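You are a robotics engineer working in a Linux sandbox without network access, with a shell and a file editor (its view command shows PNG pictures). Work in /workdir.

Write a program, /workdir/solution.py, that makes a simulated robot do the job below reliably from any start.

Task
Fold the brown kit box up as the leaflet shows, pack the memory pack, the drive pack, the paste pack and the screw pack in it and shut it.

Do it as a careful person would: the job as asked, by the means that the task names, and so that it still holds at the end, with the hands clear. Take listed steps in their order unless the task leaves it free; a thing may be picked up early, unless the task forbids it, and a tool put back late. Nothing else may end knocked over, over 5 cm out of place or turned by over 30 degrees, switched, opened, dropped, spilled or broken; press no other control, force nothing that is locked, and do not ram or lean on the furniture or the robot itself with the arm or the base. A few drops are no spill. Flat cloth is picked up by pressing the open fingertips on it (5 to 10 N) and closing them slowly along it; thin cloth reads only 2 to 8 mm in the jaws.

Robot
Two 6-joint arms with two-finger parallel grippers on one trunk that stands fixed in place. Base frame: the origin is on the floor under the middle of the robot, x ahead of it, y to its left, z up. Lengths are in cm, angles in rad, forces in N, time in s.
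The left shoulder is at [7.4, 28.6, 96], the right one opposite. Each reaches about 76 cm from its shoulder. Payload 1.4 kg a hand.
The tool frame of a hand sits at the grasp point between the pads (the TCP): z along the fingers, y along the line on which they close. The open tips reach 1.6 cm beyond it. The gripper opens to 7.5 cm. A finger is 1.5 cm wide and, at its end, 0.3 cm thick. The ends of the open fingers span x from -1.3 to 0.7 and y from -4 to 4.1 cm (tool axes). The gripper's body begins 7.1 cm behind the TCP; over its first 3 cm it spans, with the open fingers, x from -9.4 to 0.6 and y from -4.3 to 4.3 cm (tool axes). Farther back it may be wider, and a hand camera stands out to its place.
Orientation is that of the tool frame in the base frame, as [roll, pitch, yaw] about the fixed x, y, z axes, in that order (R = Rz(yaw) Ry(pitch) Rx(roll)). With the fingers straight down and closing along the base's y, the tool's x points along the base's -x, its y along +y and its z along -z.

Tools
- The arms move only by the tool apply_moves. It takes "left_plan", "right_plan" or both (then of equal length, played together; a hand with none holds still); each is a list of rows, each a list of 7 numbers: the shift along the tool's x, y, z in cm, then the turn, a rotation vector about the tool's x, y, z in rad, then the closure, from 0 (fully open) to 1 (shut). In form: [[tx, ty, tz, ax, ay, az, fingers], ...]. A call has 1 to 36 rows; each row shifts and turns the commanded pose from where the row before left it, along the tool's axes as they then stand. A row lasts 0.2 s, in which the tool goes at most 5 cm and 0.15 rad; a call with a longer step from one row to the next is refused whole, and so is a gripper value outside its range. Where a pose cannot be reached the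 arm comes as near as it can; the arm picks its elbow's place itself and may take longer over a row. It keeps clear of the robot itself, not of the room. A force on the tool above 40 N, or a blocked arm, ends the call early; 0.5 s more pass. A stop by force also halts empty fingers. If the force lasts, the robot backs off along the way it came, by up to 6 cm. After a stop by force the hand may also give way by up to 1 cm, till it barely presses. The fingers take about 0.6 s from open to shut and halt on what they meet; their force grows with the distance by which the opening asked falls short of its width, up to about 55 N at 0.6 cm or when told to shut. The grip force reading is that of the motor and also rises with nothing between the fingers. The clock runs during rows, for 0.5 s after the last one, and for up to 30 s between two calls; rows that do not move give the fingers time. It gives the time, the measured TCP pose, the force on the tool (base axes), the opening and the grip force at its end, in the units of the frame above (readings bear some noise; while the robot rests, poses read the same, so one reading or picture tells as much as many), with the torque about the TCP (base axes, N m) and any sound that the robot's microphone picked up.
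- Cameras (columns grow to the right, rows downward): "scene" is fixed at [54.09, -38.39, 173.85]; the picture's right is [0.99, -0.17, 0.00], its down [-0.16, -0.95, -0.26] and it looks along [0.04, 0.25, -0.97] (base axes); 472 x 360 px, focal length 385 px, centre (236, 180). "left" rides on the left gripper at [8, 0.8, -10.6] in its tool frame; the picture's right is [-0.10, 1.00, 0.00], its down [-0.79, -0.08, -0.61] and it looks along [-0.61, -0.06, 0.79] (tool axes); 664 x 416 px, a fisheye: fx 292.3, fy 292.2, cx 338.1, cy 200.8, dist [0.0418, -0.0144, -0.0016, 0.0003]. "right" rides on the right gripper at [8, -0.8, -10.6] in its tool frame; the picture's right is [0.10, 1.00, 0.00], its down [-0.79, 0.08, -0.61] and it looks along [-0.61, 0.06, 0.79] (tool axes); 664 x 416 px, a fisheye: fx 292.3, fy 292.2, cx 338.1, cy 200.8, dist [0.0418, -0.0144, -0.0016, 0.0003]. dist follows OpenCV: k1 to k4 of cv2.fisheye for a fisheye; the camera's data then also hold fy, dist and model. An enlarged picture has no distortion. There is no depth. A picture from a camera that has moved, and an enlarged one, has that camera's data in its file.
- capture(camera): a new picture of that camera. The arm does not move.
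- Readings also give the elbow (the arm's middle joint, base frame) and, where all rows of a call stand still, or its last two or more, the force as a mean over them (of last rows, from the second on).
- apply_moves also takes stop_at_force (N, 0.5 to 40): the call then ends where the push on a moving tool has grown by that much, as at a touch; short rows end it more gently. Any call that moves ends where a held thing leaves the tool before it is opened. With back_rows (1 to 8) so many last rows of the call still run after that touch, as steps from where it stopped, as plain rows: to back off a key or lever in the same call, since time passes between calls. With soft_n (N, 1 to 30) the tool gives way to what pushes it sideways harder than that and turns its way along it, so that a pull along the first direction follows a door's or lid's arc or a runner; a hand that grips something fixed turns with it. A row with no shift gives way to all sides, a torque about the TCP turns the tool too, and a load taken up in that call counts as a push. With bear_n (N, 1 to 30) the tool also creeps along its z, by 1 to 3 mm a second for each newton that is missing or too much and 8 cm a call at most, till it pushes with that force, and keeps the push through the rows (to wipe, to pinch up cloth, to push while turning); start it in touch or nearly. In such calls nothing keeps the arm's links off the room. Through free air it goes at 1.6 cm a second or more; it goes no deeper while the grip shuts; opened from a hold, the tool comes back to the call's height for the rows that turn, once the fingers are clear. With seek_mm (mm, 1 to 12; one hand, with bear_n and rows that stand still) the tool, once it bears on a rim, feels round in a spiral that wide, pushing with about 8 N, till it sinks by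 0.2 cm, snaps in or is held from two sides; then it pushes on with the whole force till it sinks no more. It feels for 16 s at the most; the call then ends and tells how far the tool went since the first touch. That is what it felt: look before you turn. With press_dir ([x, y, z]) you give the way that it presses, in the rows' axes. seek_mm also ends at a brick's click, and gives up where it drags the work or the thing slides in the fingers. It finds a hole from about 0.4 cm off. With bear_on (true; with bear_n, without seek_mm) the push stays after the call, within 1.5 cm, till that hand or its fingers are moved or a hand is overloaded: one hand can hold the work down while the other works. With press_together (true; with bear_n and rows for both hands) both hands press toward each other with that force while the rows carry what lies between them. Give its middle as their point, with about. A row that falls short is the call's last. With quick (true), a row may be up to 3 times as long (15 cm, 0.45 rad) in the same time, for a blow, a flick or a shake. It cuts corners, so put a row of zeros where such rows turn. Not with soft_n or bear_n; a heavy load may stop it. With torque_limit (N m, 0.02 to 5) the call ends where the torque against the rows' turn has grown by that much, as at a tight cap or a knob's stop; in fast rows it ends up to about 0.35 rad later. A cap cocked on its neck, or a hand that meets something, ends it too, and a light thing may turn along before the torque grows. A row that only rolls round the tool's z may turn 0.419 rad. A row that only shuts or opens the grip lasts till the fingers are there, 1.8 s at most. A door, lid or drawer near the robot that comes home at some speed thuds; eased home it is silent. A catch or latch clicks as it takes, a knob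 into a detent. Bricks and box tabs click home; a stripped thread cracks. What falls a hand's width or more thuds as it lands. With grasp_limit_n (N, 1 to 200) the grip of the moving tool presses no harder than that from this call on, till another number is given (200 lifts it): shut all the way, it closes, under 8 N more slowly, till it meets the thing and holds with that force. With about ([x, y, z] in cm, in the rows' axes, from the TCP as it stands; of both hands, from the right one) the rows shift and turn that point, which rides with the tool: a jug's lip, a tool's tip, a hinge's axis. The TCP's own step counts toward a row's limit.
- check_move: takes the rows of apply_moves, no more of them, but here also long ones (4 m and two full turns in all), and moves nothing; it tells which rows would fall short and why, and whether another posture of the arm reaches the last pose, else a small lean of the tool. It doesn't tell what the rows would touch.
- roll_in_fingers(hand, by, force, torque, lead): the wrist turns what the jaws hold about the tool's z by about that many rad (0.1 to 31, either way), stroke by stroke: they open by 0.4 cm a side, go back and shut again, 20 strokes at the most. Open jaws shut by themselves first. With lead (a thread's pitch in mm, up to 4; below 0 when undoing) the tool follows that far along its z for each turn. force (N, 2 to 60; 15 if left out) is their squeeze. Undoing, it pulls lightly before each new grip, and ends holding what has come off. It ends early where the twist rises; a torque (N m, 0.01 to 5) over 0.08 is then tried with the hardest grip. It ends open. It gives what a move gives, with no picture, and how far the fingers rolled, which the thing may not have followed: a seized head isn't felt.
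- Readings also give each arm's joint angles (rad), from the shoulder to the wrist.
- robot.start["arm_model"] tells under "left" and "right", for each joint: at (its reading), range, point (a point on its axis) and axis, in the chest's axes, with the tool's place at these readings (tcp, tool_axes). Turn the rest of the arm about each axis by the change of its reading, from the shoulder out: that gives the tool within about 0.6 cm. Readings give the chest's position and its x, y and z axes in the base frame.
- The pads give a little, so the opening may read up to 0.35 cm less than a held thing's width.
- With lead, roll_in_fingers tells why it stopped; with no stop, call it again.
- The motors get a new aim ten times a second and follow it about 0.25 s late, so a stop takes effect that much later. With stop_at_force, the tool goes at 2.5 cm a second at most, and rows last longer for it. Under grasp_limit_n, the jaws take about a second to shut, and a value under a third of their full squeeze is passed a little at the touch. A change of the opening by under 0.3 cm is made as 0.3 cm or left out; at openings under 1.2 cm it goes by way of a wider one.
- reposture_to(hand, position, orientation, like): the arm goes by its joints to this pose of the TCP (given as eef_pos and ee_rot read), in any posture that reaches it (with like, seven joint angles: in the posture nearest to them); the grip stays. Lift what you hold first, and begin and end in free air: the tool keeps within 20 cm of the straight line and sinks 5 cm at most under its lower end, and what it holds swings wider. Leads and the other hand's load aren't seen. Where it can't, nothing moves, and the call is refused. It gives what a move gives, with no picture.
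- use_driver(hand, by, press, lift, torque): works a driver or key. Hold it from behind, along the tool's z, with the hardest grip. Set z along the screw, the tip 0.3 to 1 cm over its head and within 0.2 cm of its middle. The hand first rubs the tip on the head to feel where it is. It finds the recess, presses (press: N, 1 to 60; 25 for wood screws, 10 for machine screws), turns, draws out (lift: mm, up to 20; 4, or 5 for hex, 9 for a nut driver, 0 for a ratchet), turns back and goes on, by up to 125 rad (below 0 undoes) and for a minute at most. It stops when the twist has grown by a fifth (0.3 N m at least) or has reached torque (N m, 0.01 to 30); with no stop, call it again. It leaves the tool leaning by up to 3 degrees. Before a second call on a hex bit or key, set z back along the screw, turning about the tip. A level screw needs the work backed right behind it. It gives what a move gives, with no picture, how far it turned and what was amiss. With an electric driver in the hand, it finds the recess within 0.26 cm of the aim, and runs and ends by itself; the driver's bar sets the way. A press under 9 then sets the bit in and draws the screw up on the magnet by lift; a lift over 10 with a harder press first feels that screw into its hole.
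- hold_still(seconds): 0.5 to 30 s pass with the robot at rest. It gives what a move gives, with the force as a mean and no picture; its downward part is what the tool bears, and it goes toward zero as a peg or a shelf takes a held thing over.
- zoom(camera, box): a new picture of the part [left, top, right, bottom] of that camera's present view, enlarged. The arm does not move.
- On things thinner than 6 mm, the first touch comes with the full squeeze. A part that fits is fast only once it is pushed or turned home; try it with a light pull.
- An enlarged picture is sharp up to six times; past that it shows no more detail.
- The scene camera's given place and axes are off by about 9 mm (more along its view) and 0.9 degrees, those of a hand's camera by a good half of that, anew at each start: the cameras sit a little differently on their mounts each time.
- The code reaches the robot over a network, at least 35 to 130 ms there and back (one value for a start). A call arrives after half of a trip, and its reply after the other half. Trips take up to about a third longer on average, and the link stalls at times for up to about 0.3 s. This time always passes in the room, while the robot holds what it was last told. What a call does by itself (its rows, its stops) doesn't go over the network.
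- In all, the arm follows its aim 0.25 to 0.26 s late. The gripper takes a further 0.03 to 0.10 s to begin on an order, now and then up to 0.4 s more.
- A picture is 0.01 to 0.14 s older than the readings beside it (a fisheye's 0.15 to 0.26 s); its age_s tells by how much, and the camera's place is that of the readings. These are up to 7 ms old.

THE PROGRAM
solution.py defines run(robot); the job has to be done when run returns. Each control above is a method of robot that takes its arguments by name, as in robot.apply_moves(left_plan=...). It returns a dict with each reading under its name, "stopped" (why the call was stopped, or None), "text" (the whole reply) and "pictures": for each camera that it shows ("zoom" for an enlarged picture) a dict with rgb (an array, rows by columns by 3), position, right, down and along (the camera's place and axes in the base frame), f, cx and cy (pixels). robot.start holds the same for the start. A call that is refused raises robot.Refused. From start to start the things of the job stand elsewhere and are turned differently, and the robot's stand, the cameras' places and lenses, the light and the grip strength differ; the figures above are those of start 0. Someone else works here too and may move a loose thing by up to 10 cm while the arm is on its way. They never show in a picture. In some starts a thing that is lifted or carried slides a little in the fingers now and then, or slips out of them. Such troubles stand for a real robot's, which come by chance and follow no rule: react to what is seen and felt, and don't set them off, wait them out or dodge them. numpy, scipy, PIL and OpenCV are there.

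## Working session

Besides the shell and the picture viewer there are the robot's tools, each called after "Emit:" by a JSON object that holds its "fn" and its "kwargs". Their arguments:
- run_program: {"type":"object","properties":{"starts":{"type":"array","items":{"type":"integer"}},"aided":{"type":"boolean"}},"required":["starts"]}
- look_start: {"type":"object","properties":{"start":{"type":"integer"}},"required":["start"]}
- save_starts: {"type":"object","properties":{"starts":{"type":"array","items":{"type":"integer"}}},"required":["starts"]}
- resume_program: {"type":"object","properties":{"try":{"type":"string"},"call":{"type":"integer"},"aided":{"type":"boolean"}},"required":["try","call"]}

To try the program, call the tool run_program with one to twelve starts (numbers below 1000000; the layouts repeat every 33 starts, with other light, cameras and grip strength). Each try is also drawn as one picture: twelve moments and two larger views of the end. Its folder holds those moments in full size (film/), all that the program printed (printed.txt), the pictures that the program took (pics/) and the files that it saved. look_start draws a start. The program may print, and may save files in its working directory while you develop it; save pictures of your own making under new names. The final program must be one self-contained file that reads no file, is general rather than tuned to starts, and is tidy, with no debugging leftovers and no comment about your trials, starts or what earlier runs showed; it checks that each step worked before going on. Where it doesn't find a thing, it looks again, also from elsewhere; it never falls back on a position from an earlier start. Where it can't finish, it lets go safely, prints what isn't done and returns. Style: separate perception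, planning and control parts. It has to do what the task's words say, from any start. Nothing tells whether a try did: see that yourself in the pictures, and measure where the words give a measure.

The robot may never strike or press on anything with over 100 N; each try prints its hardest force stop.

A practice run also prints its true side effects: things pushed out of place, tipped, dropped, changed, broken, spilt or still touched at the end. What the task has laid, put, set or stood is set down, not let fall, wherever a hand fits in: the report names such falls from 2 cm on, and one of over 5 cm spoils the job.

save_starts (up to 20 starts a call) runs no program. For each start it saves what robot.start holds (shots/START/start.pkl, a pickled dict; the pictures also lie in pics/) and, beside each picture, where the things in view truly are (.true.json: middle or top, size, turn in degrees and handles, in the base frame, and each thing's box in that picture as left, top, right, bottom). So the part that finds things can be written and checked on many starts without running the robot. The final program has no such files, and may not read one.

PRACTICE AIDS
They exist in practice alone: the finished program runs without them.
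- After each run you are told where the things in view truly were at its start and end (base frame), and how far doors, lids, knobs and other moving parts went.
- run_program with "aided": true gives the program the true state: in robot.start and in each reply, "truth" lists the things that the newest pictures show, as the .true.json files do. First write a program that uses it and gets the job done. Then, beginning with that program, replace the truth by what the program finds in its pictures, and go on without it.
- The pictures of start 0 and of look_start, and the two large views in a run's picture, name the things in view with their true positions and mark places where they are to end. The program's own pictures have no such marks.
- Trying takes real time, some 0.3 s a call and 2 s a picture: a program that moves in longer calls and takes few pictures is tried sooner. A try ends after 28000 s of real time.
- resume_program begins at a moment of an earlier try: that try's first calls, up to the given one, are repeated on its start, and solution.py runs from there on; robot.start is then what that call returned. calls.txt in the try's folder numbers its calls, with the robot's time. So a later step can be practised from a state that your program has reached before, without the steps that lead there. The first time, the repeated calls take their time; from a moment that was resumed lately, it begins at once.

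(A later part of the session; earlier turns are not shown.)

```bash
cd /workdir; cat src/45_strokes.py
```

```text
# ======================================================================== planning: strokes on the box

Strokes = namedtuple("Strokes", "cost parts")
Strokes.__doc__ = "Many ways to do a step at once: their costs, and named lists of stops in the box frame."
Plan = namedtuple("Plan", "cost side parts hold pressed tip", defaults=(None, None, None))

CREASE_MOMENT, WORN_MOMENT = 1.2, 0.85
# Past this angle a side's ears meet the front and back walls, and each degree more takes this moment.
EARS_MEET, EARS_MOMENT = 134, 3.2
# The blank slides this far down the fingers that scoop it.
SCOOP_SLIDE = 0.4
WALL_MIDDLE = 0.34
REACH = {"side": 4.78, "wing": 3.89, "flap": 3.9, "front": 10.15, "lid": 15.19}
SPAN = {"side": 11.7, "wing": 10.0, "flap": 16.4, "front": 18.3, "lid": 17.5}
PLACES = {"side": (0, -2, 2, -4, 4), "wing": (0,), "flap": (0, -3, 3, -5, 5), "front": (0, -1.8, 1.8),
          "lid": (0, -3, 3)}
TURNS = np.array([(90, 0, roll) for roll in range(0, 360, 15)] + list(
    itertools.product((80, 68, 56, 45, 35), range(0, 360, 30), range(0, 360, 30))))


def finger_rings(finger):
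    """Corners of three sections through the shut fingers (0) or through one of the open ones (-1, 1)."""
    def across(thick):
        return finger * np.array([OPEN / 2, OPEN / 2 + thick]) if finger else (-thick, thick)

    return [[[x, y, z] for y in across(np.interp(z, BLADE_Z, BLADE_THICK))
             for x in (0.42, np.interp(z, BLADE_Z, BLADE_BACK))] for z in (TIP, 0.3, -1.0)]


FINGER_RINGS = np.array([finger_rings(finger) for finger in (0, 1, -1)])
FINGER_EDGES = np.array([[x, s * np.interp(z, BLADE_Z, BLADE_THICK), z] for z in np.arange(TIP, -3.6, -0.25)
                         for x in (0.42, np.interp(z, BLADE_Z, BLADE_BACK)) for s in (-1, 1)])


def kind(name):
    return name.rstrip("LR")


def overfold(rest):
    """How far a crease has to be bent to spring back to this angle."""
    return float(np.interp(rest, [0, 7, 25, 46, 92, 99], [10, 25, 53, 83, 163, 180]))


def section(x, z):
    return np.stack(np.broadcast_arrays(x, 0.0, z), -1)


class Stick:
    """The shut fingers, or one open finger's pad, at many turns and places along a crease, seen along it."""

    def __init__(self, frame, places):
        turned = pointing(*TURNS.T)
        along, finger, turn_index = (a.ravel() for a in np.meshgrid(places, (0, 1, -1), range(len(turned))))
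        self.frames = frame @ pose(np.outer(along, [0, 1, 0]))
        self.R = frame[:3, :3].T @ turned[turn_index]
        self.cost = 0.05 * np.abs(along) + 1 + turned[turn_index, 2, 2]
        self.width, self.corners = OPEN * np.abs(finger), FINGER_RINGS[finger, 0]
        self.friction = np.where(finger, 0.6, 0.35)
        rings = np.einsum("cij,crkj->crki", self.R, FINGER_RINGS[finger])
        rise = rings[:, 1:].reshape(len(along), -1, 3) - rotate(self.R, self.foremost([-1, 0, -0.3]))[:, None]
        self.ramp = np.arctan2(rise[..., 0], rise[..., 2]).min(1)
        pad = finger[:, None] * self.R[:, :, 1]
        self.keep((finger == 0) | ((pad[:, 0] > 0) & (np.abs(pad[:, 1]) < 0.52) & (pad[:, 2] < 0.02)))

    def keep(self, chosen):
        for name, value in vars(self).items():
            setattr(self, name, value[chosen])

    def foremost(self, direction):
        reach = self.corners @ (np.asarray(direction, float) @ self.R)[..., None]
        return self.corners[np.arange(len(reach)), reach[..., 0].argmax(1)]

    def against(self, reach, moment, angle, depth):
        """Pushes on a flap at this angle, with the tip `depth` past its edge."""
        a = rad(angle)
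        out, ahead = section(np.cos(a), np.sin(a)), section(-np.sin(a), np.cos(a))
        on_edge = a + self.ramp < np.pi / 2
        slope = np.where(on_edge, np.pi / 2 - self.ramp, a)
        place = CARD / 2 * (UP - ahead) + reach * out - depth[:, None] * section(np.cos(slope), np.sin(slope))
        push = moment / np.where(on_edge, reach, reach - depth)
        along = push / np.tan(np.clip(a + self.ramp + self.friction, 0.2, np.pi / 2))
        at = self.foremost(ahead - 0.3 * out if angle > 90 else [-1, 0, -0.3])
        return placed(self.frames, touch(self.R, at, place, self.width, np.outer(push, ahead) - np.outer(along, out)))


def hinge_frame(angles, name):
    """A crease's frame on the underside of the card."""
    return frames(angles)[PANELS[name].parent] @ pose(-CARD / 2 * UP) @ crease(name)


def astride(frame, places, tilts=(0, -10, 10, -20, 20, -30, 30)):
    """Makes stops for jaws that close across a crease; they lean in toward it, and tilt along it."""
    along, face, tilt = np.array(list(itertools.product(places, (1, -1), rad(tilts)))).T
    upright = rx(tilt) @ rz(face * np.pi / 2) @ rx(np.pi)
    moved = frame @ pose(np.outer(along, [0, 1, 0]))

    def stop(x, z, lean=0.0, push=(0, 0), width=OPEN, finger=1, out=0.0):
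        at = np.c_[-0.4 * np.sign(upright[:, 2, 0].round(3)), finger * face * (width / 2 + out), TIP + 0 * face]
        return placed(moved, touch(ry(-rad(lean)) @ upright, at, [x, 0, z], width, section(*push)))

    return 0.05 * np.abs(along) + (tilt / 0.4) ** 2, stop


def prise_strokes(name, angles, goal):
    """A finger stands on the table, bears with its pad on a flat panel's edge and takes it up by friction."""
    reach = REACH[kind(name)]
    lift = CREASE_MOMENT * SPAN[kind(name)] / reach
    grip = 2 + 1.8 * lift
    cost, stop = astride(hinge_frame(angles, name), PLACES[kind(name)])

    def arc(angle, force=1.0, out=0.0):
        c, s = np.cos(rad(angle)), np.sin(rad(angle))
        push = force * np.array([-grip * c - lift * s, lift * c - grip * s])
        return stop(reach * c + out, reach * s, np.interp(angle, [4.5, 25, 50], [-4.5, 15, 32]), push)

    return Strokes(cost, {
        "near": [stop(reach + 1, 1.3, -4.5), stop(reach + 0.9, 0.3, -4.5)],
        "touch": [stop(reach + 0.9, 0, -4.5, (0, -4))],
        "load": [stop(reach, 0, -4.5, (-grip - 0.8, -2.5)), stop(reach, 0, -4.5, (-grip, -1))],
        "prise": [arc(a) for a in (4, *np.linspace(10, goal, 4))],
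        "away": [arc(goal, 0), stop(reach + 1, reach * np.sin(rad(goal)))]})


def sweep_strokes(name, angles, goal, scoop):
    """The shut fingers get behind a panel's raised edge and sweep it round its crease.

    To scoop, they wait like a ramp under the panel, which the other hand then presses down on them.
    """
    start = (27 if PANELS[name].parent == "floor" else 23) if scoop else angles[name]
    reach = REACH[kind(name)]
    stick = Stick(hinge_frame(angles, name), PLACES[kind(name)])
    stick.keep(stick.ramp > (0.5 if scoop else -0.15 - rad(start) / 2))
    edge = spot(stick.frames, [reach * np.cos(rad(start)), 0, reach * np.sin(rad(start))])[:, 2]
    deepest = max(1.4, 0.7 + 0.12 * reach)
    depth = np.clip(edge - 0.4, 0.3, deepest + 0.3 * scoop)

    def back(way, by, up=0.0):
        return shifted(unloaded(way), rotate(stick.frames, [by, 0, 0]) + up * UP)

    def push(angle):
        moment = SPAN[kind(name)] * (WORN_MOMENT if angles[name] > 4 else np.interp(angle, [25, 70], [CREASE_MOMENT, WORN_MOMENT]))
        moment += (name in WALLS) * EARS_MOMENT * max(0, angle - EARS_MEET)
        most = np.interp(angle, [40, 70, 100, 130], [deepest + 0.3, deepest, deepest, 0.9 if name in WALLS else 1.2])
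        way = stick.against(reach, moment, angle, np.minimum(most, depth + (angle - start) / 60))
        lowest = (stick.corners @ way.pose[:, 2, :3, None]).min((1, 2)) + way.pose[:, 2, 3]
        return shifted(way, np.outer(np.maximum(0, 0.25 + 0.15 * scoop - lowest), UP))

    sweep = np.linspace(start, goal, int((goal - start) / 15) + 2)
    if name in WALLS and goal > EARS_MEET:
        sweep = np.r_[sweep[sweep < EARS_MEET - 5], EARS_MEET, goal]
    arc = [push(angle) for angle in sweep]
    first = arc[0]
    clear = np.ones(len(depth), bool)
    for way, a in zip(arc, rad(sweep)):
        idle = spot(inv(stick.frames) @ way.pose, way.at * [1, -1, 1])
        beyond = idle @ section(np.cos(a), np.sin(a))
        clear &= (way.width == 0) | (idle[:, 2] > 0.5) & (
            (idle @ section(-np.sin(a), np.cos(a)) > 0.6) | (beyond > reach + 0.5) | (beyond < 0))
    if scoop:
        arc = [shifted(way, rotate(stick.frames, [np.interp(a, [50, 90], [-SCOOP_SLIDE, 0]), 0, 0])) for way, a in zip(arc, sweep)]
        parts = {"under": [back(first, 4, 1), back(first, 0)], "over": arc}
    else:
        parts = {"near": [back(first, 1.1, 3), back(first, 1.1)], "over": arc}
    if goal > 120:
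        parts["away"] = [unloaded(arc[-2]), back(arc[-1], 0.5, reach)]
    else:
        parts["away"] = [back(arc[-1], 0.8 * reach), back(arc[-1], 0.8 * reach + 1, 3)]
    return Strokes(np.where(clear, stick.cost + 0.15 * norm(first.force), np.inf), parts)


def ear_strokes(name, angles, goal):
    """The shut fingers swing an ear round its upright crease. They touch it low and follow the side as it gives way."""
    side, rest = PANELS[name].parent, angles[name]
    up = np.sign((frames(angles)[side] @ crease(name))[2, 1])
    length = 6.06 if kind(name) == "ear" else 5.46
    turned = np.tile(pointing(*TURNS[TURNS[:, 0] > 40].T), (3, 1, 1))
    follows = np.repeat([0, 0.4, 0.8], len(turned) // 3)
    rows, heights = np.arange(len(turned)), {}

    def stop(angle, off=0.0, force=0.0, lift=0.0):
        leaning = angles[side] if off or angles["front"] > 75 else np.interp(angle, [50, 100, 150], [93, 83, 79])
        swung = frames({side: leaning})[side] @ crease(name) @ pose(R=ry(-rad(angle)))
        R = rz(-up * follows * rad(angle)) @ turned
        edges = apply(pose([length - 1.3, -up * 1.3, 0], swung[:3, :3].T @ R), FINGER_EDGES - [0, 0, TIP])
        on_ear = (edges[..., 0] < length + 0.1) & (edges[..., 1] * up < 2.2)
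        first = np.where(on_ear, edges[..., 2], -9).argmax(1)
        heights[angle] = edges[rows, first, 1] * up + 2.45
        place = apply(swung, edges[rows, first] * [1, 1, 0] - [0, 0, CARD / 2 + off]) + lift * UP
        return touch(R, FINGER_EDGES[first], place, 0, force * swung[:3, 2])

    back = np.linspace(goal, max(70, rest), 4)
    parts = {"near": [stop(rest, 1, lift=4.5), stop(rest, 1)],
             "over": [stop(a, force=1.3) for a in np.linspace(rest, goal, int((goal - rest) / 22) + 2)],
             "away": [stop(a) for a in back[1:]] + [stop(back[-1], 0.7), stop(back[-1], 0.7, lift=4.5)]}
    leverage = np.array([height * np.cos(rad(angle)) for angle, height in heights.items()])
    return Strokes(1 + turned[:, 2, 2] + leverage.max(0).clip(0) - 0.3 * leverage.min(0), parts)


def tuck_strokes(angles):
    """One finger pushes the inner wall up, over and down, while the other comes to back the front wall."""
    cost, stop = astride(hinge_frame(angles, "front"), (0, -1.5, 1.5))
    rest, bent, upright = rad(angles["front"]), rad(angles["top"] + angles["inner"]), rad(90)

    def push(front, over, force):
        a = front + over
        off = CARD / 2 + 0.3 * np.sin(over / 2)
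        x, z = 5.0 * np.cos(front) + 3.6 * np.cos(a), CARD / 2 + 5.0 * np.sin(front) + 3.6 * np.sin(a)
        return stop(x + off * np.sin(a), z - off * np.cos(a), -15, force * np.array([-np.sin(a), np.cos(a)]), 6.0, -1, 0.25)

    def squeeze(x, z, lean, force):
        return stop(x, z, lean, (0, -force), (0.15 - x) / np.cos(rad(lean)), -1)

    x, z = 5 * np.cos(rest) + 5.5 * np.cos(rest + bent), 5 * np.sin(rest) + 5.5 * np.sin(rest + bent)
    first = stop(x + 1.3, z - 1.8, -15, width=6.0, finger=-1, out=0.25)
    return Strokes(cost, {
        "near": [shifted(first, 3.5 * UP), first],
        "over": [push(a, bent, 2) for a in rad(np.array([70, 90])) if a > rest + 0.2]
        + [push(upright, a, 4.5) for a in rad(np.array([25, 50, 70])) if a > bent] + [squeeze(-4.0, 5.2, -15, 4)],
        "down": [squeeze(-4.0, 4.1, -13, 5), squeeze(-3.7, 2.9, -10, 5.5), squeeze(-3.3, 1.7, -6, 5.5),
                 squeeze(-2.9, CARD, 0, 7)],
        "home": [squeeze(-1.6, CARD, 0, 7)] + [stop(-WALL_MIDDLE, CARD, 0, (0, -7), width, 0)
                                               for width in ([0] * 4 + [1.15] * 10) * 2],
        "away": [stop(-WALL_MIDDLE, z, width=3.0, finger=0) for z in (0.5, 0.5, 0.5, 6.5)]})


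def seat_strokes(angles):
    """The fingertips press on the top of the front wall till its tabs click."""
    cost, stop = astride(hinge_frame(angles, "front"), (0, -2, 2))

    def top(z, force=0):
        return stop(-0.5, z, 0, (0, -force), 0.35, 0)

    return Strokes(cost, {"near": [top(6.8), top(5.5)], "home": [top(5.15, 5), top(5.15, 13), top(5.15, 13)],
                          "away": [top(5.15), top(6.8)]})


def wall_grips(angles, walls, tilts, height=2.8):
    """Costs and stops of grips from above on standing walls, given with the places along each."""
    costs, grips = [], []
    for name, places in walls.items():
        cost, stop = astride(hinge_frame(angles, name), places, tilts)
        costs.append(cost)
        grips.append(stop(4.2 * np.cos(rad(angles[name])), height, angles[name] - 90, width=2.8, finger=0))
    grips = Way(*(np.concatenate(part) for part in zip(*grips)))
    clear = card_margin(grips, standing(angles)) > 0.3
    return np.concatenate(costs)[clear], picked(grips, clear)


def backing_out(way, by):
    return shifted(way, -by * way.pose[..., :3, 2])


def tilt_strokes(angles, goal):
    """The jaws take a side wall and roll the box toward its back, so that the table folds the back wall up."""
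    cost, grips = wall_grips(angles, dict.fromkeys(("sideL", "sideR"), (-2, 0, 2)), np.arange(-45, 46, 10), 2.2)
    to, back = CREASES["back"]
    rolled = [placed(to @ pose(R=ry(rad(a))) @ back, grips._replace(width=0 * cost)) for a in np.linspace(0, goal, 7)]
    pressed = [way._replace(force=way.force - force * UP) for way, force in zip(rolled, (0, 0, 0, 1, 3, 5, 6))]
    clear = card_margin(grips, standing({**angles, "back": goal})) > 0.3
    return Strokes(np.where(clear, 1 + 0.1 * cost, np.inf), {
        "near": [backing_out(grips, 4.5), grips], "grip": rolled[:1], "roll": pressed, "drag": rolled[::-1],
        "open": [grips], "away": [backing_out(grips, 4.5)]})


def shut_strokes(angles, bend):
    """One finger takes the back wall upright and brings the lid down; the other bends the flap in behind the front wall."""
    cost, stop = astride(pose(R=rz(np.pi / 2)), (0, -2, 2, -4, 4))

    def way(angle):
        return np.array([np.cos(rad(angle)), np.sin(rad(angle))])

    def corner(back, lid):
        return [6.16, CARD / 2] + 4.79 * way(back) + 11.29 * way(back + lid)

    def on_lid(back, lid, force, width, lean=0.0, off=0.0):
        slope = max(back + lid, 90)
        tip = corner(back, lid) - np.interp(slope, [90, 130], [1.4, 2.3]) * way(slope) + (CARD / 2 + off) * way(slope - 90)
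        return stop(*tip, lean, force * way(back + lid + 90), width)

    def on_flap(lid, flap, down, off, press):
        behind = corner(88, lid) - 3.0 * way(88 + lid) + (CARD / 2 + off) * way(lid - 2)
        ahead = corner(88, lid) + down * way(88 + lid + flap) + CARD / 2 * way(lid + flap - 2)
        x, z = behind - ahead
        force = press * way(178 + lid) + 0.22 * min(flap - rest + 14, 55) / down * way(178 + lid + flap)
        return stop(*ahead, np.degrees(np.arctan2(z, x)), force, np.hypot(x, z), -1)

    back, lid, rest = angles["back"], angles["lid"], min(angles["flap"], 90)
    first = on_lid(back, lid, 0, OPEN, off=1.0)
    rise = zip(np.linspace(back, 90, 4), np.linspace(lid, max(lid, 32), 4))
    return Strokes(cost + 0.1 * np.abs(first.pose[:, 0, 3]), {
        "near": [shifted(first, 7 * UP), first],
        "over": [on_lid(b, l, 0.8, 7.0) for b, l in rise] + [on_lid(90, 50, 1, 6.5), on_lid(90, 60, 1.2, 6.3)]
        + [on_flap(l, f, 3.1, 0.4, 0) for l, f in zip((63, 64, 65, 66), np.linspace(rest, bend - 10, 4))]
        + [on_flap(69, bend - 5, 3.0, 0, 1.5), on_flap(73, bend, 2.5, 0, 1.5), on_flap(78, bend - 3, 1.9, 0, 1.5)],
        "in": [on_lid(90, 78, 2, 4.5, 22), on_lid(90, 80, 2.5, 5.2, 15), on_lid(90, 85, 3, 5.2, 12)],
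        "away": [on_lid(90, 85, 0, 5.2, 12, off=4)]})


def level_strokes(angles):
    """The shut fingers press the lid, whose flap is in, down till it lies level."""
    turned = pointing(*TURNS[TURNS[:, 0] > 50].T)
    R, along = np.tile(turned, (3, 1, 1)), np.repeat([0, -3, 3], len(turned))

    def on_lid(slope, force=0.0, off=0.0):
        lid = frames({"back": angles["back"], "lid": slope - angles["back"]})["lid"]
        return touch(R, fingertip(R), apply(lid, np.outer(along, [1, 0, 0]) + [0, 20.6, -CARD / 2 - off]), 0, force * lid[:3, 2])

    start = angles["back"] + angles["lid"]
    return Strokes(1 + R[:, 2, 2] + 0.1 * np.abs(along), {
        "near": [on_lid(start, off=3), on_lid(start, off=0.8)],
        "over": [on_lid(slope, 1) for slope in np.linspace(start, 180, 4)],
        "away": [on_lid(180), on_lid(180, off=3)]})


# ======================================================================== planning: which hand does what

HOLD_SPOTS = {"floor": list(itertools.product((-6, -3, 0, 3, 6), (-3.5, 0, 3.5), [CARD])),
              "lid": list(itertools.product((-7, -3.5, 0, 3.5, 7), (13.5, 16, 19), [CARD])),
              "top": [(-8.3, -5.85, 5.1), (8.3, -5.85, 5.1)]}
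TOP_PRESS = 12.0


def fingertip(R):
    """The corner of the shut fingers' end that comes down first."""
    return np.array([0.4, 0.25, TIP]) * np.where([True, True, False], -np.tanh(8 * R[..., 2, :]), 1)


def thinned(order, count):
    """The first few of a ranking, and ever fewer of the rest."""
    return order[np.unique(np.geomspace(1, len(order), count).round().astype(int)) - 1] if len(order) > count else order


def likeness(poses, others):
    """How many of the other poses each one is like."""
    return sum(np.maximum(0, 1 - far / 12 - angle / 0.7) for far, angle in (gap(poses, other) for other in others))


def reachable(side, poses):
    q, stretch = inverse(side, poses)
    return np.minimum(joint_slack(q) + 0.03, stretch) > 0


def tipped(angles):
    """Pressing the raised lid flat tips the floor up; its weight opens the crease a little."""
    return {**angles, "tipped": 1, "lid": angles["lid"] - 4}


class Holds:
    """The ways in which the shut fingers can press a panel on the table while the card takes these shapes."""

    def __init__(self, room, panel, shapes):
        self.room, self.panel = room, panel
        self.spots = np.array(HOLD_SPOTS[panel])
        R = np.tile(pointing(*TURNS[TURNS[:, 0] > 40].T), (len(self.spots), 1, 1))
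        which = np.repeat(np.arange(len(self.spots)), len(R) // len(self.spots))
        # A push on a corner of the walls slants inward, or the box would turn about that corner.
        slant = (panel == "top") * np.outer(self.spots[which, 0], [-0.036, 0, 0])
        ways = touch(R, fingertip(R), self.spots[which], 0, slant - UP)
        level, card = self.spots[0, 2], np.vstack([standing(shape) for shape in shapes])
        card = cKDTree(card[card[:, 2] > level + 0.25])
        free = card.query(apply(ways.pose, on_hand(HAND_BALLS, 0)), distance_upper_bound=5)[0] - HAND_BALLS[:, 4]
        clear = (free.min(1) > 0.4) & (apply(ways.pose, on_hand(HAND_CORNERS, 0))[..., 2].min(1) > level + 0.3)
        self.all, self.all_spots = picked(ways, clear), which[clear]

    def presses(self, ways):
        """How hard a hold at each spot has to press to keep the blank from sliding, turning or tipping."""
        if self.panel == "top":
            return np.full(len(self.spots), TOP_PRESS)
        points, forces = spot(ways.pose, ways.at), ways.force
        twist = np.cross(points - self.spots[:, None], forces)[..., 2]
        need = (np.hypot(norm(forces[:, :2]), twist / 10) / 0.45 + np.maximum(forces[:, 2], 0.8 * forces[:, 2])).max(1)
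        for axis, sign in itertools.product((0, 1), (1, -1)):
            edge = (sign * PANELS[self.panel].outline[:, axis]).min()
            tipping = (forces[:, 2] * (sign * points[:, axis] - edge) - sign * forces[:, axis] * points[:, 2]).max()
            need = np.maximum(need, 1.3 * (tipping - 8) / (sign * self.spots[:, axis] - edge))
        return np.maximum(need, 8 if forces.any() else 4)

    def within_reach(self, arm, box):
        """Makes a function that gives this arm's best holds, with their costs, beside the other arm's strokes."""
        found = np.flatnonzero(reachable(arm.side, box @ self.all.pose))
        ways = placed(box, picked(self.all, found))
        ease = slack(arm, ways._replace(force=8 * ways.force))
        cost = 1 + ways.pose[:, 2, 2] + 4 * np.maximum(0, 0.3 - ease)
        best = thinned(np.flatnonzero(ease > 0.07)[np.argsort(cost[ease > 0.07])], 900)
        ways, cost, spots = picked(ways, best), cost[best], self.all_spots[found[best]]
        q = arm.joints_for(ways.pose)
        most, own = np.minimum(22, 1 / strain(arm.side, q, ways)), balls(arm, q, ways.width)

        def beside(rival, strokes):
            press = self.presses(strokes)[spots]
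            able = np.flatnonzero(press < most)
            distance = apart(own[able], rival, KEY_BALLS)
            total = cost[able] + press[able] / 10 + 0.3 * np.maximum(0, 3 - distance)
            return [(total[k], picked(ways, able[k])._replace(force=press[able[k]] * ways.force[able[k]]))
                    for k in np.flatnonzero(distance > 0.5)[np.argsort(total[distance > 0.5])][:3]]

        return beside

    def safe(self, arm, hold, rival):
        return (slack(arm, hold) > 0.07 and self.room.margin(arm, arm.joints_for(hold.pose), 0.0) > 1
                and apart(stop_balls(arm, hold), rival).min() > 0)

    def pressing(self, box, hold):
        """The stops on which the hand comes down on the panel."""
        level = spot(inv(box) @ hold.pose, hold.at)
        moved = frames(self.room.angles)["lid" if self.panel == "lid" else "floor"]
        raised = rotate(box, spot(moved, level - CARD / 2 * UP) - level)
        return [shifted(unloaded(hold), raised + 2.5 * UP), shifted(unloaded(hold), raised + 0.8 * UP), unloaded(hold), hold]


class Step:
    """A step's strokes, and the ways in which the other hand could hold the blank down meanwhile."""

    def __init__(self, room, strokes, moving, swing, held="floor", tip_first=False):
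        self.room = room
        self.pressed = tipped(room.angles) if held == "lid" else room.angles
        self.names = [name for name, part in strokes.parts.items() for _ in part]
        ways = stacked([way for part in strokes.parts.values() for way in part])
        clear = apply(ways.pose, on_hand(HAND_CORNERS, ways.width))[..., 2].min((1, 2)) > 0.3
        clear &= np.isfinite(strokes.cost)
        self.ways, self.cost = picked(ways, clear), strokes.cost[clear]
        self.keys = np.linspace(0, len(self.names) - 1, 4).round().astype(int)
        self.still, self.checked = standing(self.pressed, skip=family(moving)), {}
        self.holds = held and Holds(room, held, [{**self.pressed, **change} for change in [{}, *swing]])
        self.tips = tip_first and Holds(room, "lid", [tipped(room.angles)])

    def shunning(self, tried):
        """Makes the strokes dearer that begin like those already tried."""
        self.cost = self.cost + likeness(self.ways.pose[:, 0], tried)
        return self

    def fits(self, i):
        if i not in self.checked:
            self.checked[i] = card_margin(picked(self.ways, i), self.still).min() > 0.25
        return self.checked[i]

    def workers(self, arm, box):
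        """Numbers and costs of some strokes that this arm can do."""
        found = np.flatnonzero(reachable(arm.side, box @ self.ways.pose[:, self.keys]).all(1))
        least = slack(arm, placed(box, picked(self.ways, np.ix_(found, self.keys)))).min(1)
        cost = self.cost[found] + 6 * np.maximum(0, 0.25 - least)
        best = thinned(np.flatnonzero(least > 0.07)[np.argsort(cost[least > 0.07])], 60)
        good = slack(arm, placed(box, picked(self.ways, found[best]))).min(1) > 0.07
        return list(zip(found[best[good]], cost[best[good]]))

    def options(self, arm, helper, box):
        """Costs of this arm's strokes, each with the holds that suit it best."""
        strokes = self.workers(arm, box)
        if not (self.holds and strokes):
            return [(cost, arm, i, None) for i, cost in strokes]
        beside = self.holds.within_reach(helper, box)
        return [(cost + more, arm, i, hold) for i, cost in strokes for more, hold in beside(
            stop_balls(arm, placed(box, picked(self.ways, (i, self.keys))))[:, 1], picked(self.ways, i))]

    def tipping(self, helper, box, rival):
        """The stops on which the helper tips the floor up while the other hand comes under it."""
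        for _, hold in self.tips.within_reach(helper, box)(rival, unloaded(picked(self.ways, 0))):
            if self.tips.safe(helper, hold, rival):
                return self.tips.pressing(box, hold)
        return None

    def plan(self, rig, box):
        """The best way to do the step with the box at this pose, or None."""
        options = [option for side in SIDES for option in self.options(rig[side], rig[OTHER[side]], box)]
        for cost, arm, i, hold in sorted(options, key=lambda option: option[0]):
            own, helper = placed(box, picked(self.ways, i)), rig[OTHER[arm.side]]
            if not self.fits(i) or self.room.margin(arm, arm.joints_for(own.pose), own.width).min() < 0.6:
                continue
            rival = stop_balls(arm, own)
            if hold and not self.holds.safe(helper, hold, rival):
                continue
            tip = self.tips and self.tipping(helper, box, rival[:2])
            if tip is None:
                continue
            parts = {name: [] for name in self.names}
            for k, name in enumerate(self.names):
                parts[name].append(picked(own, k))
            return Plan(cost, arm.side, parts, hold and self.holds.pressing(box, hold), self.pressed, tip)
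        return None

    def cost_at(self, rig, box):
        plan = self.plan(rig, box)
        return plan.cost if plan else np.inf


def prise_step(room, name, goal):
    return Step(room, prise_strokes(name, room.angles, goal), name, [{name: goal}])


def sweep_step(room, name, goal):
    held = "lid" if PANELS[name].parent == "lid" else "floor"
    angles = tipped(room.angles) if held == "lid" else room.angles
    scoop = name != "lid" and angles[name] < 12
    swing = [{name: a} for a in np.linspace(angles[name], goal, 4)]
    return Step(room, sweep_strokes(name, angles, goal, scoop), name, swing, held, scoop and held == "floor")


def ear_step(room, name, goal):
    return Step(room, ear_strokes(name, room.angles, goal), name, [{name: a} for a in (45, 90, 130, goal)])


def tuck_step(room):
    swing = [{"front": 90, "top": min(a, 90), "inner": max(0, a - 90)} for a in (0, 45, 90, 135)]
    return Step(room, tuck_strokes(room.angles), "front", swing)


def seat_step(room):
    return Step(room, seat_strokes(room.angles), "front", [], None)


def tilt_step(room, goal):
    return Step(room, tilt_strokes(room.angles, goal), "floor", [], None)


def level_step(room):
    return Step(room, level_strokes(room.angles), "back", [], None)


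def shut_step(room, bend):
    swing = [{"back": 90, "lid": a} for a in (25, 40, 52, 63)]
    return Step(room, shut_strokes(room.angles, bend), "back", swing, "top")
```

```bash
cd /workdir; cat src/55_skills.py src/50_control.py; cat sh.sh lg.sh
```

```text
# ======================================================================== control: carrying out strokes

PACE = {"near": 0.7, "touch": 0.5, "load": 0.6, "prise": 1.0, "under": 1.1, "press": 0.8, "drag": 1.2, "over": 0.9, "down": 0.6,
        "home": 0.5, "away": 1.5, "roll": 1.0, "in": 0.6}


def bring(rig, room, ways):
    """Takes the hands through free air to their stops, parking a hand that is in the way. Tells whether they got there."""
    for order, parked in ((list(ways), []), (list(ways), [OTHER[side] for side in ways][:1]), (list(ways)[::-1], SIDES)):
        for side in parked:
            rig.park(room, side)
        if all(rig.travel(room, side, ways[side]) for side in order):
            return True
    trace("NO WAY", rig[next(iter(ways))])
    return False


def press(rig, side, stops, **meanwhile):
    rig.settle(side, 0.25)
    if not rig.follow({side: stops[1:], **meanwhile}, step=0.8):
        rig.move(side, stops[-1]._replace(force=0.7 * stops[-1].force), step=0.8)
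    trace("hold", rig[side])


def let_up(rig, side, stops):
    rig.move(side, *stops[-2::-1], step=0.8)


def carry_out(rig, room, plan, dwell, in_place):
    """Does a planned step, if the box is still in place when the first hand gets there. Tells whether it was."""
    side, helper = plan.side, OTHER[plan.side]
    arm, first = rig[side], next(iter(plan.parts.values()))[0]
    angles, scoops = room.angles, "under" in plan.parts
    early = plan.tip or (not scoops and plan.hold)
    ways = {helper: plan.hold[0], side: first} if plan.hold else {side: first}
    if not plan.hold:
        rig.park(room, helper)
    elif plan.tip or (early and "tipped" in plan.pressed):
        rig.park(room, side)
        ways = {helper: early[0]}
    if not (bring(rig, room, ways) and in_place(next(iter(ways)))):
        return False
    if early:
        press(rig, helper, early)
        room.angles = tipped(angles) if plan.tip else plan.pressed
    through = gap(arm.goal.pose, first.pose)[0] < 0.1 or rig.travel(room, side, first)
    room.angles = angles
    holding = early
    if through:
        rig.settle(side)
        offset = np.zeros(3)
        for name, part in plan.parts.items():
            through &= name != "in" or arm.miss[2] < 0.6
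            if through or name in ("open", "away"):
                if name == "in":
                    let_up(rig, helper, holding)
                    holding = None
                if name in ("grip", "open"):
                    rig.grip(side, part[0].width)
                elif name in ("over", "in"):
                    through = rig.push_through(side, part, step=PACE[name])
                else:
                    through &= rig.move(side, *[shifted(way, offset) for way in part], step=PACE[name])
                if name == "touch":
                    offset[2] += np.clip(arm.miss[2], -0.6, 0.6)
                if name == "load":
                    offset[:2] += np.clip(arm.miss[:2], -1, 1)
                if name in ("over", "roll") and dwell:
                    rig.read(rig.robot.hold_still(seconds=dwell))
                trace(name, arm)
                if name == "under":
                    if plan.tip:
                        let_up(rig, helper, plan.tip)
                        through &= rig.travel(room, helper, plan.hold[0])
                        trace("rests", arm)
                    holding = through and plan.hold
                    if holding:
                        press(rig, helper, plan.hold, **{side: [part[-1]] + 2 * plan.parts["over"][:1]})
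    if holding:
        let_up(rig, helper, holding)
    trace("through" if through else "NOT THROUGH", arm)
    return True


def act(rig, room, hands, in_place):
    """Takes one hand or both through their named lists of stops together, if the work is still in place."""
    for side in SIDES:
        if side not in hands:
            rig.park(room, side)
    if not (bring(rig, room, {side: parts["near"][0] for side, parts in hands.items()}) and in_place(next(iter(hands)))):
        return False
    through = True
    for name in next(iter(hands.values())):
        if name in ("grip", "open"):
            for side, parts in hands.items():
                rig.grip(side, parts[name][0].width)
        elif through or name == "away":
            through &= rig.follow({side: parts[name] for side, parts in hands.items()}, step=PACE[name])
    trace("through" if through else "NOT THROUGH", rig[next(iter(hands))])
    return True


PACK_SQUEEZE = 10


def holds(arm, name):
    return abs(arm.width - PACKS[name][1]) < 0.8


def pick_up(rig, side, name, at, grip):
    """Takes the pack that lies at this pose and lifts it. Tells whether the jaws hold it."""
    arm, way = rig[side], placed(at, grip._replace(width=grip.width + 1.0))
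    if not rig.move(side, shifted(way, 1.6 * UP), way, step=PACE["near"], free=True):
        let_go(rig, side, way.width, 2)
        return False
    rig.settle(side)
    rig.grip(side, 0.0, grasp_limit_n=PACK_SQUEEZE)
    if holds(arm, name):
        arm.load = apply(inv(grip.pose), block_points(PACKS[name], 2.5) * [1, 1, -1])
        rig.move(side, shifted(arm.goal, PICK_HEIGHT * UP), step=PACE["near"])
    trace("picked %.2f" % arm.width, arm)
    return holds(arm, name)


def set_down(rig, side, at, grip):
    """Lowers the held pack to this pose till it bears, and lets go."""
    way = placed(at, grip._replace(width=0.0))
    rig.move(side, shifted(way, 2.3 * UP), step=PACE["near"], free=True)
    rig.settle(side)
    rig.move(side, way, way._replace(force=-2 * UP), step=PACE["touch"])
    trace("set %.2f" % rig[side].width, rig[side])
    let_go(rig, side, grip.width, CARRY_HEIGHT)


def let_go(rig, side, width, rise):
    arm = rig[side]
    arm.load = None
    rig.grip(side, width, grasp_limit_n=200)
    rig.move(side, shifted(unloaded(arm.goal), rise * UP), step=PACE["near"])


# ======================================================================== control: the arms

class Stuck(Exception):
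    """A step could not be carried out."""


class Arm(ArmModel):
    """One arm: where it is, and what it was last told."""

    def __init__(self, side):
        super().__init__(side)
        self.moving = np.zeros(6)
        self.bias = np.array([0, -0.003, 0, 0, 0, 0])
        self.q = self.width = self.aim = self.goal = self.load = None

    def read(self, reply):
        self.q = np.array(reply[self.side + "_joint angles"])[[0, 1, 3, 4, 5, 6]]
        self.width = reply[self.side + "_grip_width"]

    @property
    def rest(self):
        return self.q - PLAY * self.moving

    @property
    def pose(self):
        return self.pose_at(self.rest)

    @property
    def miss(self):
        """How far the working point of the hand is from where it was sent."""
        return spot(self.pose, self.goal.at) - spot(self.goal.pose, self.goal.at)

    def felt(self):
        """The force that the hand exerts, from how far the joints trail their aims."""
        trail = inverse(self.side, self.aim)[0] - self.q - self.bias - self.moving * FRICTION
        spread = np.array([0.002, 0.004, 0.004, 0.004, 0.003, 0.003])
        model = levers(self.side, self.q, self.goal.at) / (STIFFNESS * spread)[:, None]
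        return np.linalg.lstsq(model, trail / spread, rcond=None)[0]

    def aims_for(self, stops, counts, by_joints):
        """Aims and openings that lead through the stops, allowing for friction and the wanted forces."""
        last = self.goal
        x = self.joints_for(last.pose) if np.any(last.force) else self.rest
        aims, run = [], np.zeros(6)
        for stop, count in zip(stops, counts):
            q0, q1 = self.joints_for(last.pose), self.joints_for(stop.pose)
            for s in np.arange(1, count + 1) / count:
                q = q0 + s * (q1 - q0) if by_joints else self.joints_for(blend(last.pose, stop.pose, s))
                mix = Way(None, *(np.add(a, s * np.subtract(b, a)) for a, b in zip(last[1:], stop[1:])))
                step = q - x
                moves = np.abs(step) > 0.001
                run = np.where(moves, np.where(np.sign(step) == self.moving, run, 0) + np.abs(step), run)
                self.moving = np.where(moves, np.sign(step), self.moving)
                x = np.where(moves, q, x)
                aim = x + lead(self.side, q, mix) + self.bias + self.moving * (FRICTION + PLAY)
                aims.append((forward(self.side, np.clip(aim, Q_LOW + 0.003, Q_HIGH - 0.003)), mix.width))
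            last = stop
        self.goal = last
        return aims, x, run

    def rows_to(self, T, width, parts):
        start, rows = self.aim, []
        for share in np.arange(1, parts + 1) / parts:
            now = blend(start, T, share)
            D, self.aim = inv(self.aim) @ now, now
            rows.append([*D[:3, 3].tolist(), *turn_vec(D[:3, :3]).tolist(), float(np.clip(1 - width / OPEN, 0, 1))])
        return rows


class Rig:
    """Both arms, moved along ways given in true base coordinates."""

    def __init__(self, robot):
        self.robot = robot
        self.arms = {side: Arm(side) for side in SIDES}
        self.heard = ""
        self.read(robot.start)
        for arm in self.arms.values():
            arm.aim, arm.goal = forward(arm.side, arm.q), Way(arm.pose)

    def __getitem__(self, side):
        return self.arms[side]

    def read(self, reply):
        for arm in self.arms.values():
            arm.read(reply)
        self.heard += " ".join(re.findall(r"heard: (.*)", reply.get("text", "")))
        return reply

    def recalibrated(self):
        for arm in self.arms.values():
            arm.goal = arm.goal._replace(pose=arm.pose)

    def follow(self, ways, step=1.0, turn_step=0.07, by_joints=False, free=False, **options):
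        """Moves the hands through their lists of stops together. Tells whether they got through."""
        counts = []
        for i in range(len(next(iter(ways.values())))):
            count = 1
            for side, stops in ways.items():
                last = stops[i - 1] if i else self[side].goal
                far, angle = gap(last.pose, stops[i].pose)
                count = max(count, far / step, angle / turn_step, norm(stops[i].force - last.force) / 4)
            counts.append(int(np.ceil(count * (1.4 if by_joints else 1))))
        plans = {side: self[side].aims_for(stops, counts, by_joints) for side, stops in ways.items()}
        if not self.send({side: plan[0] for side, plan in plans.items()}, **options):
            return False
        if free:
            for side, (_, q, run) in plans.items():
                arm = self[side]
                if np.abs(q - arm.rest).max() > 0.03:
                    self.anchor(side)
                    return False
                arm.bias = arm.bias + np.where(run > 0.008, 0.3 * np.clip(q - arm.rest, -0.01, 0.01), 0)
        return True

    def move(self, side, *stops, **options):
        return self.follow({side: list(stops)}, **options)

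    def send(self, aims, **options):
        """Plays the aims as rows. Tells whether the hands got to the last one."""
        count, done = len(next(iter(aims.values()))), 0
        while done < count:
            rows, sources = {side: [] for side in aims}, []
            for i in range(done, count):
                gaps = [gap(self[side].aim, aims[side][i][0]) for side in aims]
                parts = int(np.ceil(max(max(far / 4.8, angle / 0.14, 0.001) for far, angle in gaps)))
                if sources and len(sources) + parts > 36:
                    break
                sources += [i] * parts
                for side in aims:
                    rows[side] += self[side].rows_to(*aims[side][i], parts)
            reply = self.read(self.robot.apply_moves(**{side + "_plan": rows[side] for side in rows}, **options))
            done = sources[-1] + 1
            if reply["stopped"] or "out of reach" in reply["text"]:
                goals = {side: self[side].goal for side in aims}
                for side in SIDES:
                    if side in aims:
                        self.anchor(side)
                    elif reply["stopped"]:
                        self.command(side, self[side].aim)
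                lost = re.search(r"row (\d+).*left the tool", reply["text"])
                if not lost or any(self[side].load is not None for side in aims):
                    return False
                done = min(sources[int(lost[1]) - 1] + 1, count - 1 + (len(sources) == 1))
                for side in aims:
                    self[side].goal = goals[side]
        return True

    def command(self, side, T):
        """Tells the arm its pose anew; a stop may have changed it."""
        arm = self[side]
        try:
            self.read(self.robot.reposture_to(
                hand=side, position=T[:3, 3].tolist(), like=np.insert(inverse(side, T)[0], 2, 0).tolist(),
                orientation=Rotation.from_matrix(T[:3, :3]).as_euler("xyz").tolist()))
            arm.aim = T
        except self.robot.Refused:
            arm.aim = forward(side, arm.q)

    def anchor(self, side):
        """Lets the arm rest where it is."""
        arm = self[side]
        self.command(side, forward(side, np.clip(arm.q + arm.bias, Q_LOW + 0.003, Q_HIGH - 0.003)))
        arm.goal = Way(arm.pose, arm.goal.width, at=arm.goal.at)

    def push_through(self, side, stops, most=6.0, **options):
        """Follows the stops one by one, adding up to `most` newtons where the fingertip strays from them."""
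        arm, extra = self[side], np.zeros(3)
        for stop in stops:
            for _ in range(3):
                if not self.move(side, stop._replace(force=stop.force + extra), **options):
                    return False
                lever = levers(side, arm.q, stop.at)
                give = 100 * lever.T @ (lever / STIFFNESS[:, None]) + 0.12 * np.eye(3)
                extra = extra - 0.9 * np.linalg.solve(give, arm.miss)
                spent = norm(extra) > most
                extra *= min(1, most / norm(extra))
                if norm(arm.miss) < 0.5 or spent:
                    break
            trace("~", arm)
        return True

    def settle(self, side, within=0.15):
        arm = self[side]
        for _ in range(3):
            if norm(arm.miss) > within:
                self.move(side, arm.goal, free=True)

    def grip(self, side, width, **options):
        arm = self[side]
        arm.goal = arm.goal._replace(width=width)
        return self.send({side: [(arm.aim, width)]}, **options)

    def travel(self, room, side, way):
        """Takes the hand through free air to a stop. Tells whether there was a way."""
        arm = self[side]
        for _ in range(3):
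            route = find_route(arm, self[OTHER[side]], room, arm.joints_for(arm.goal.pose), arm.joints_for(way.pose),
                               max(arm.width, way.width))
            if route is None:
                return False
            stops = [way._replace(pose=arm.pose_at(q)) for q in route[:-1]] + [way]
            if self.move(side, *stops, by_joints=True, free=True, step=4.5, turn_step=0.13):
                return True
        return False

    def park(self, room, side):
        way = park_way(side, self[side].goal.width)
        return gap(self[side].pose, way.pose)[0] < 3 or self.travel(room, side, way)
#!/bin/bash
# sh.sh RUN : log from the first shut on
sed -n '/TASK shut/,$p' /workdir/runs/$1*/log.txt | sed -E 's/front=(89|90) top=[0-9]+ inner=[0-9]+//; s/ (sideL|sideR|earL|earR|heelL|heelR|wingL|wingR)=[0-9]+//g; s/back=//; s/lid=//; s/flap=//; s/^  \. //' | cut -c1-120
#!/bin/bash
# lg.sh RUNDIR-PREFIX : short log
grep -h -v -E '^  \. |^# state|JUMP' /workdir/runs/$1*/log.txt | sed -E 's/front=(89|90) top=[0-9]+ inner=[0-9]+/T/; s/ \| ERR $//; s/ d [-0-9.,]+ \[/ [/; s/side/s/g; s/heel/h/g; s/ear([LR])/e\1/g; s/wing/w/g; s/ real=[0-9]+//' | sed -E "s/ (sL|eL|hL|sR|eR|hR)=(8[4-9]|9[0-4])//g; s/^ look([0-9]+) / \1 /; s/ cost / c/" | grep -v -E "^    |^  File|^Trace" | cut -c1-${W:-170}
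```

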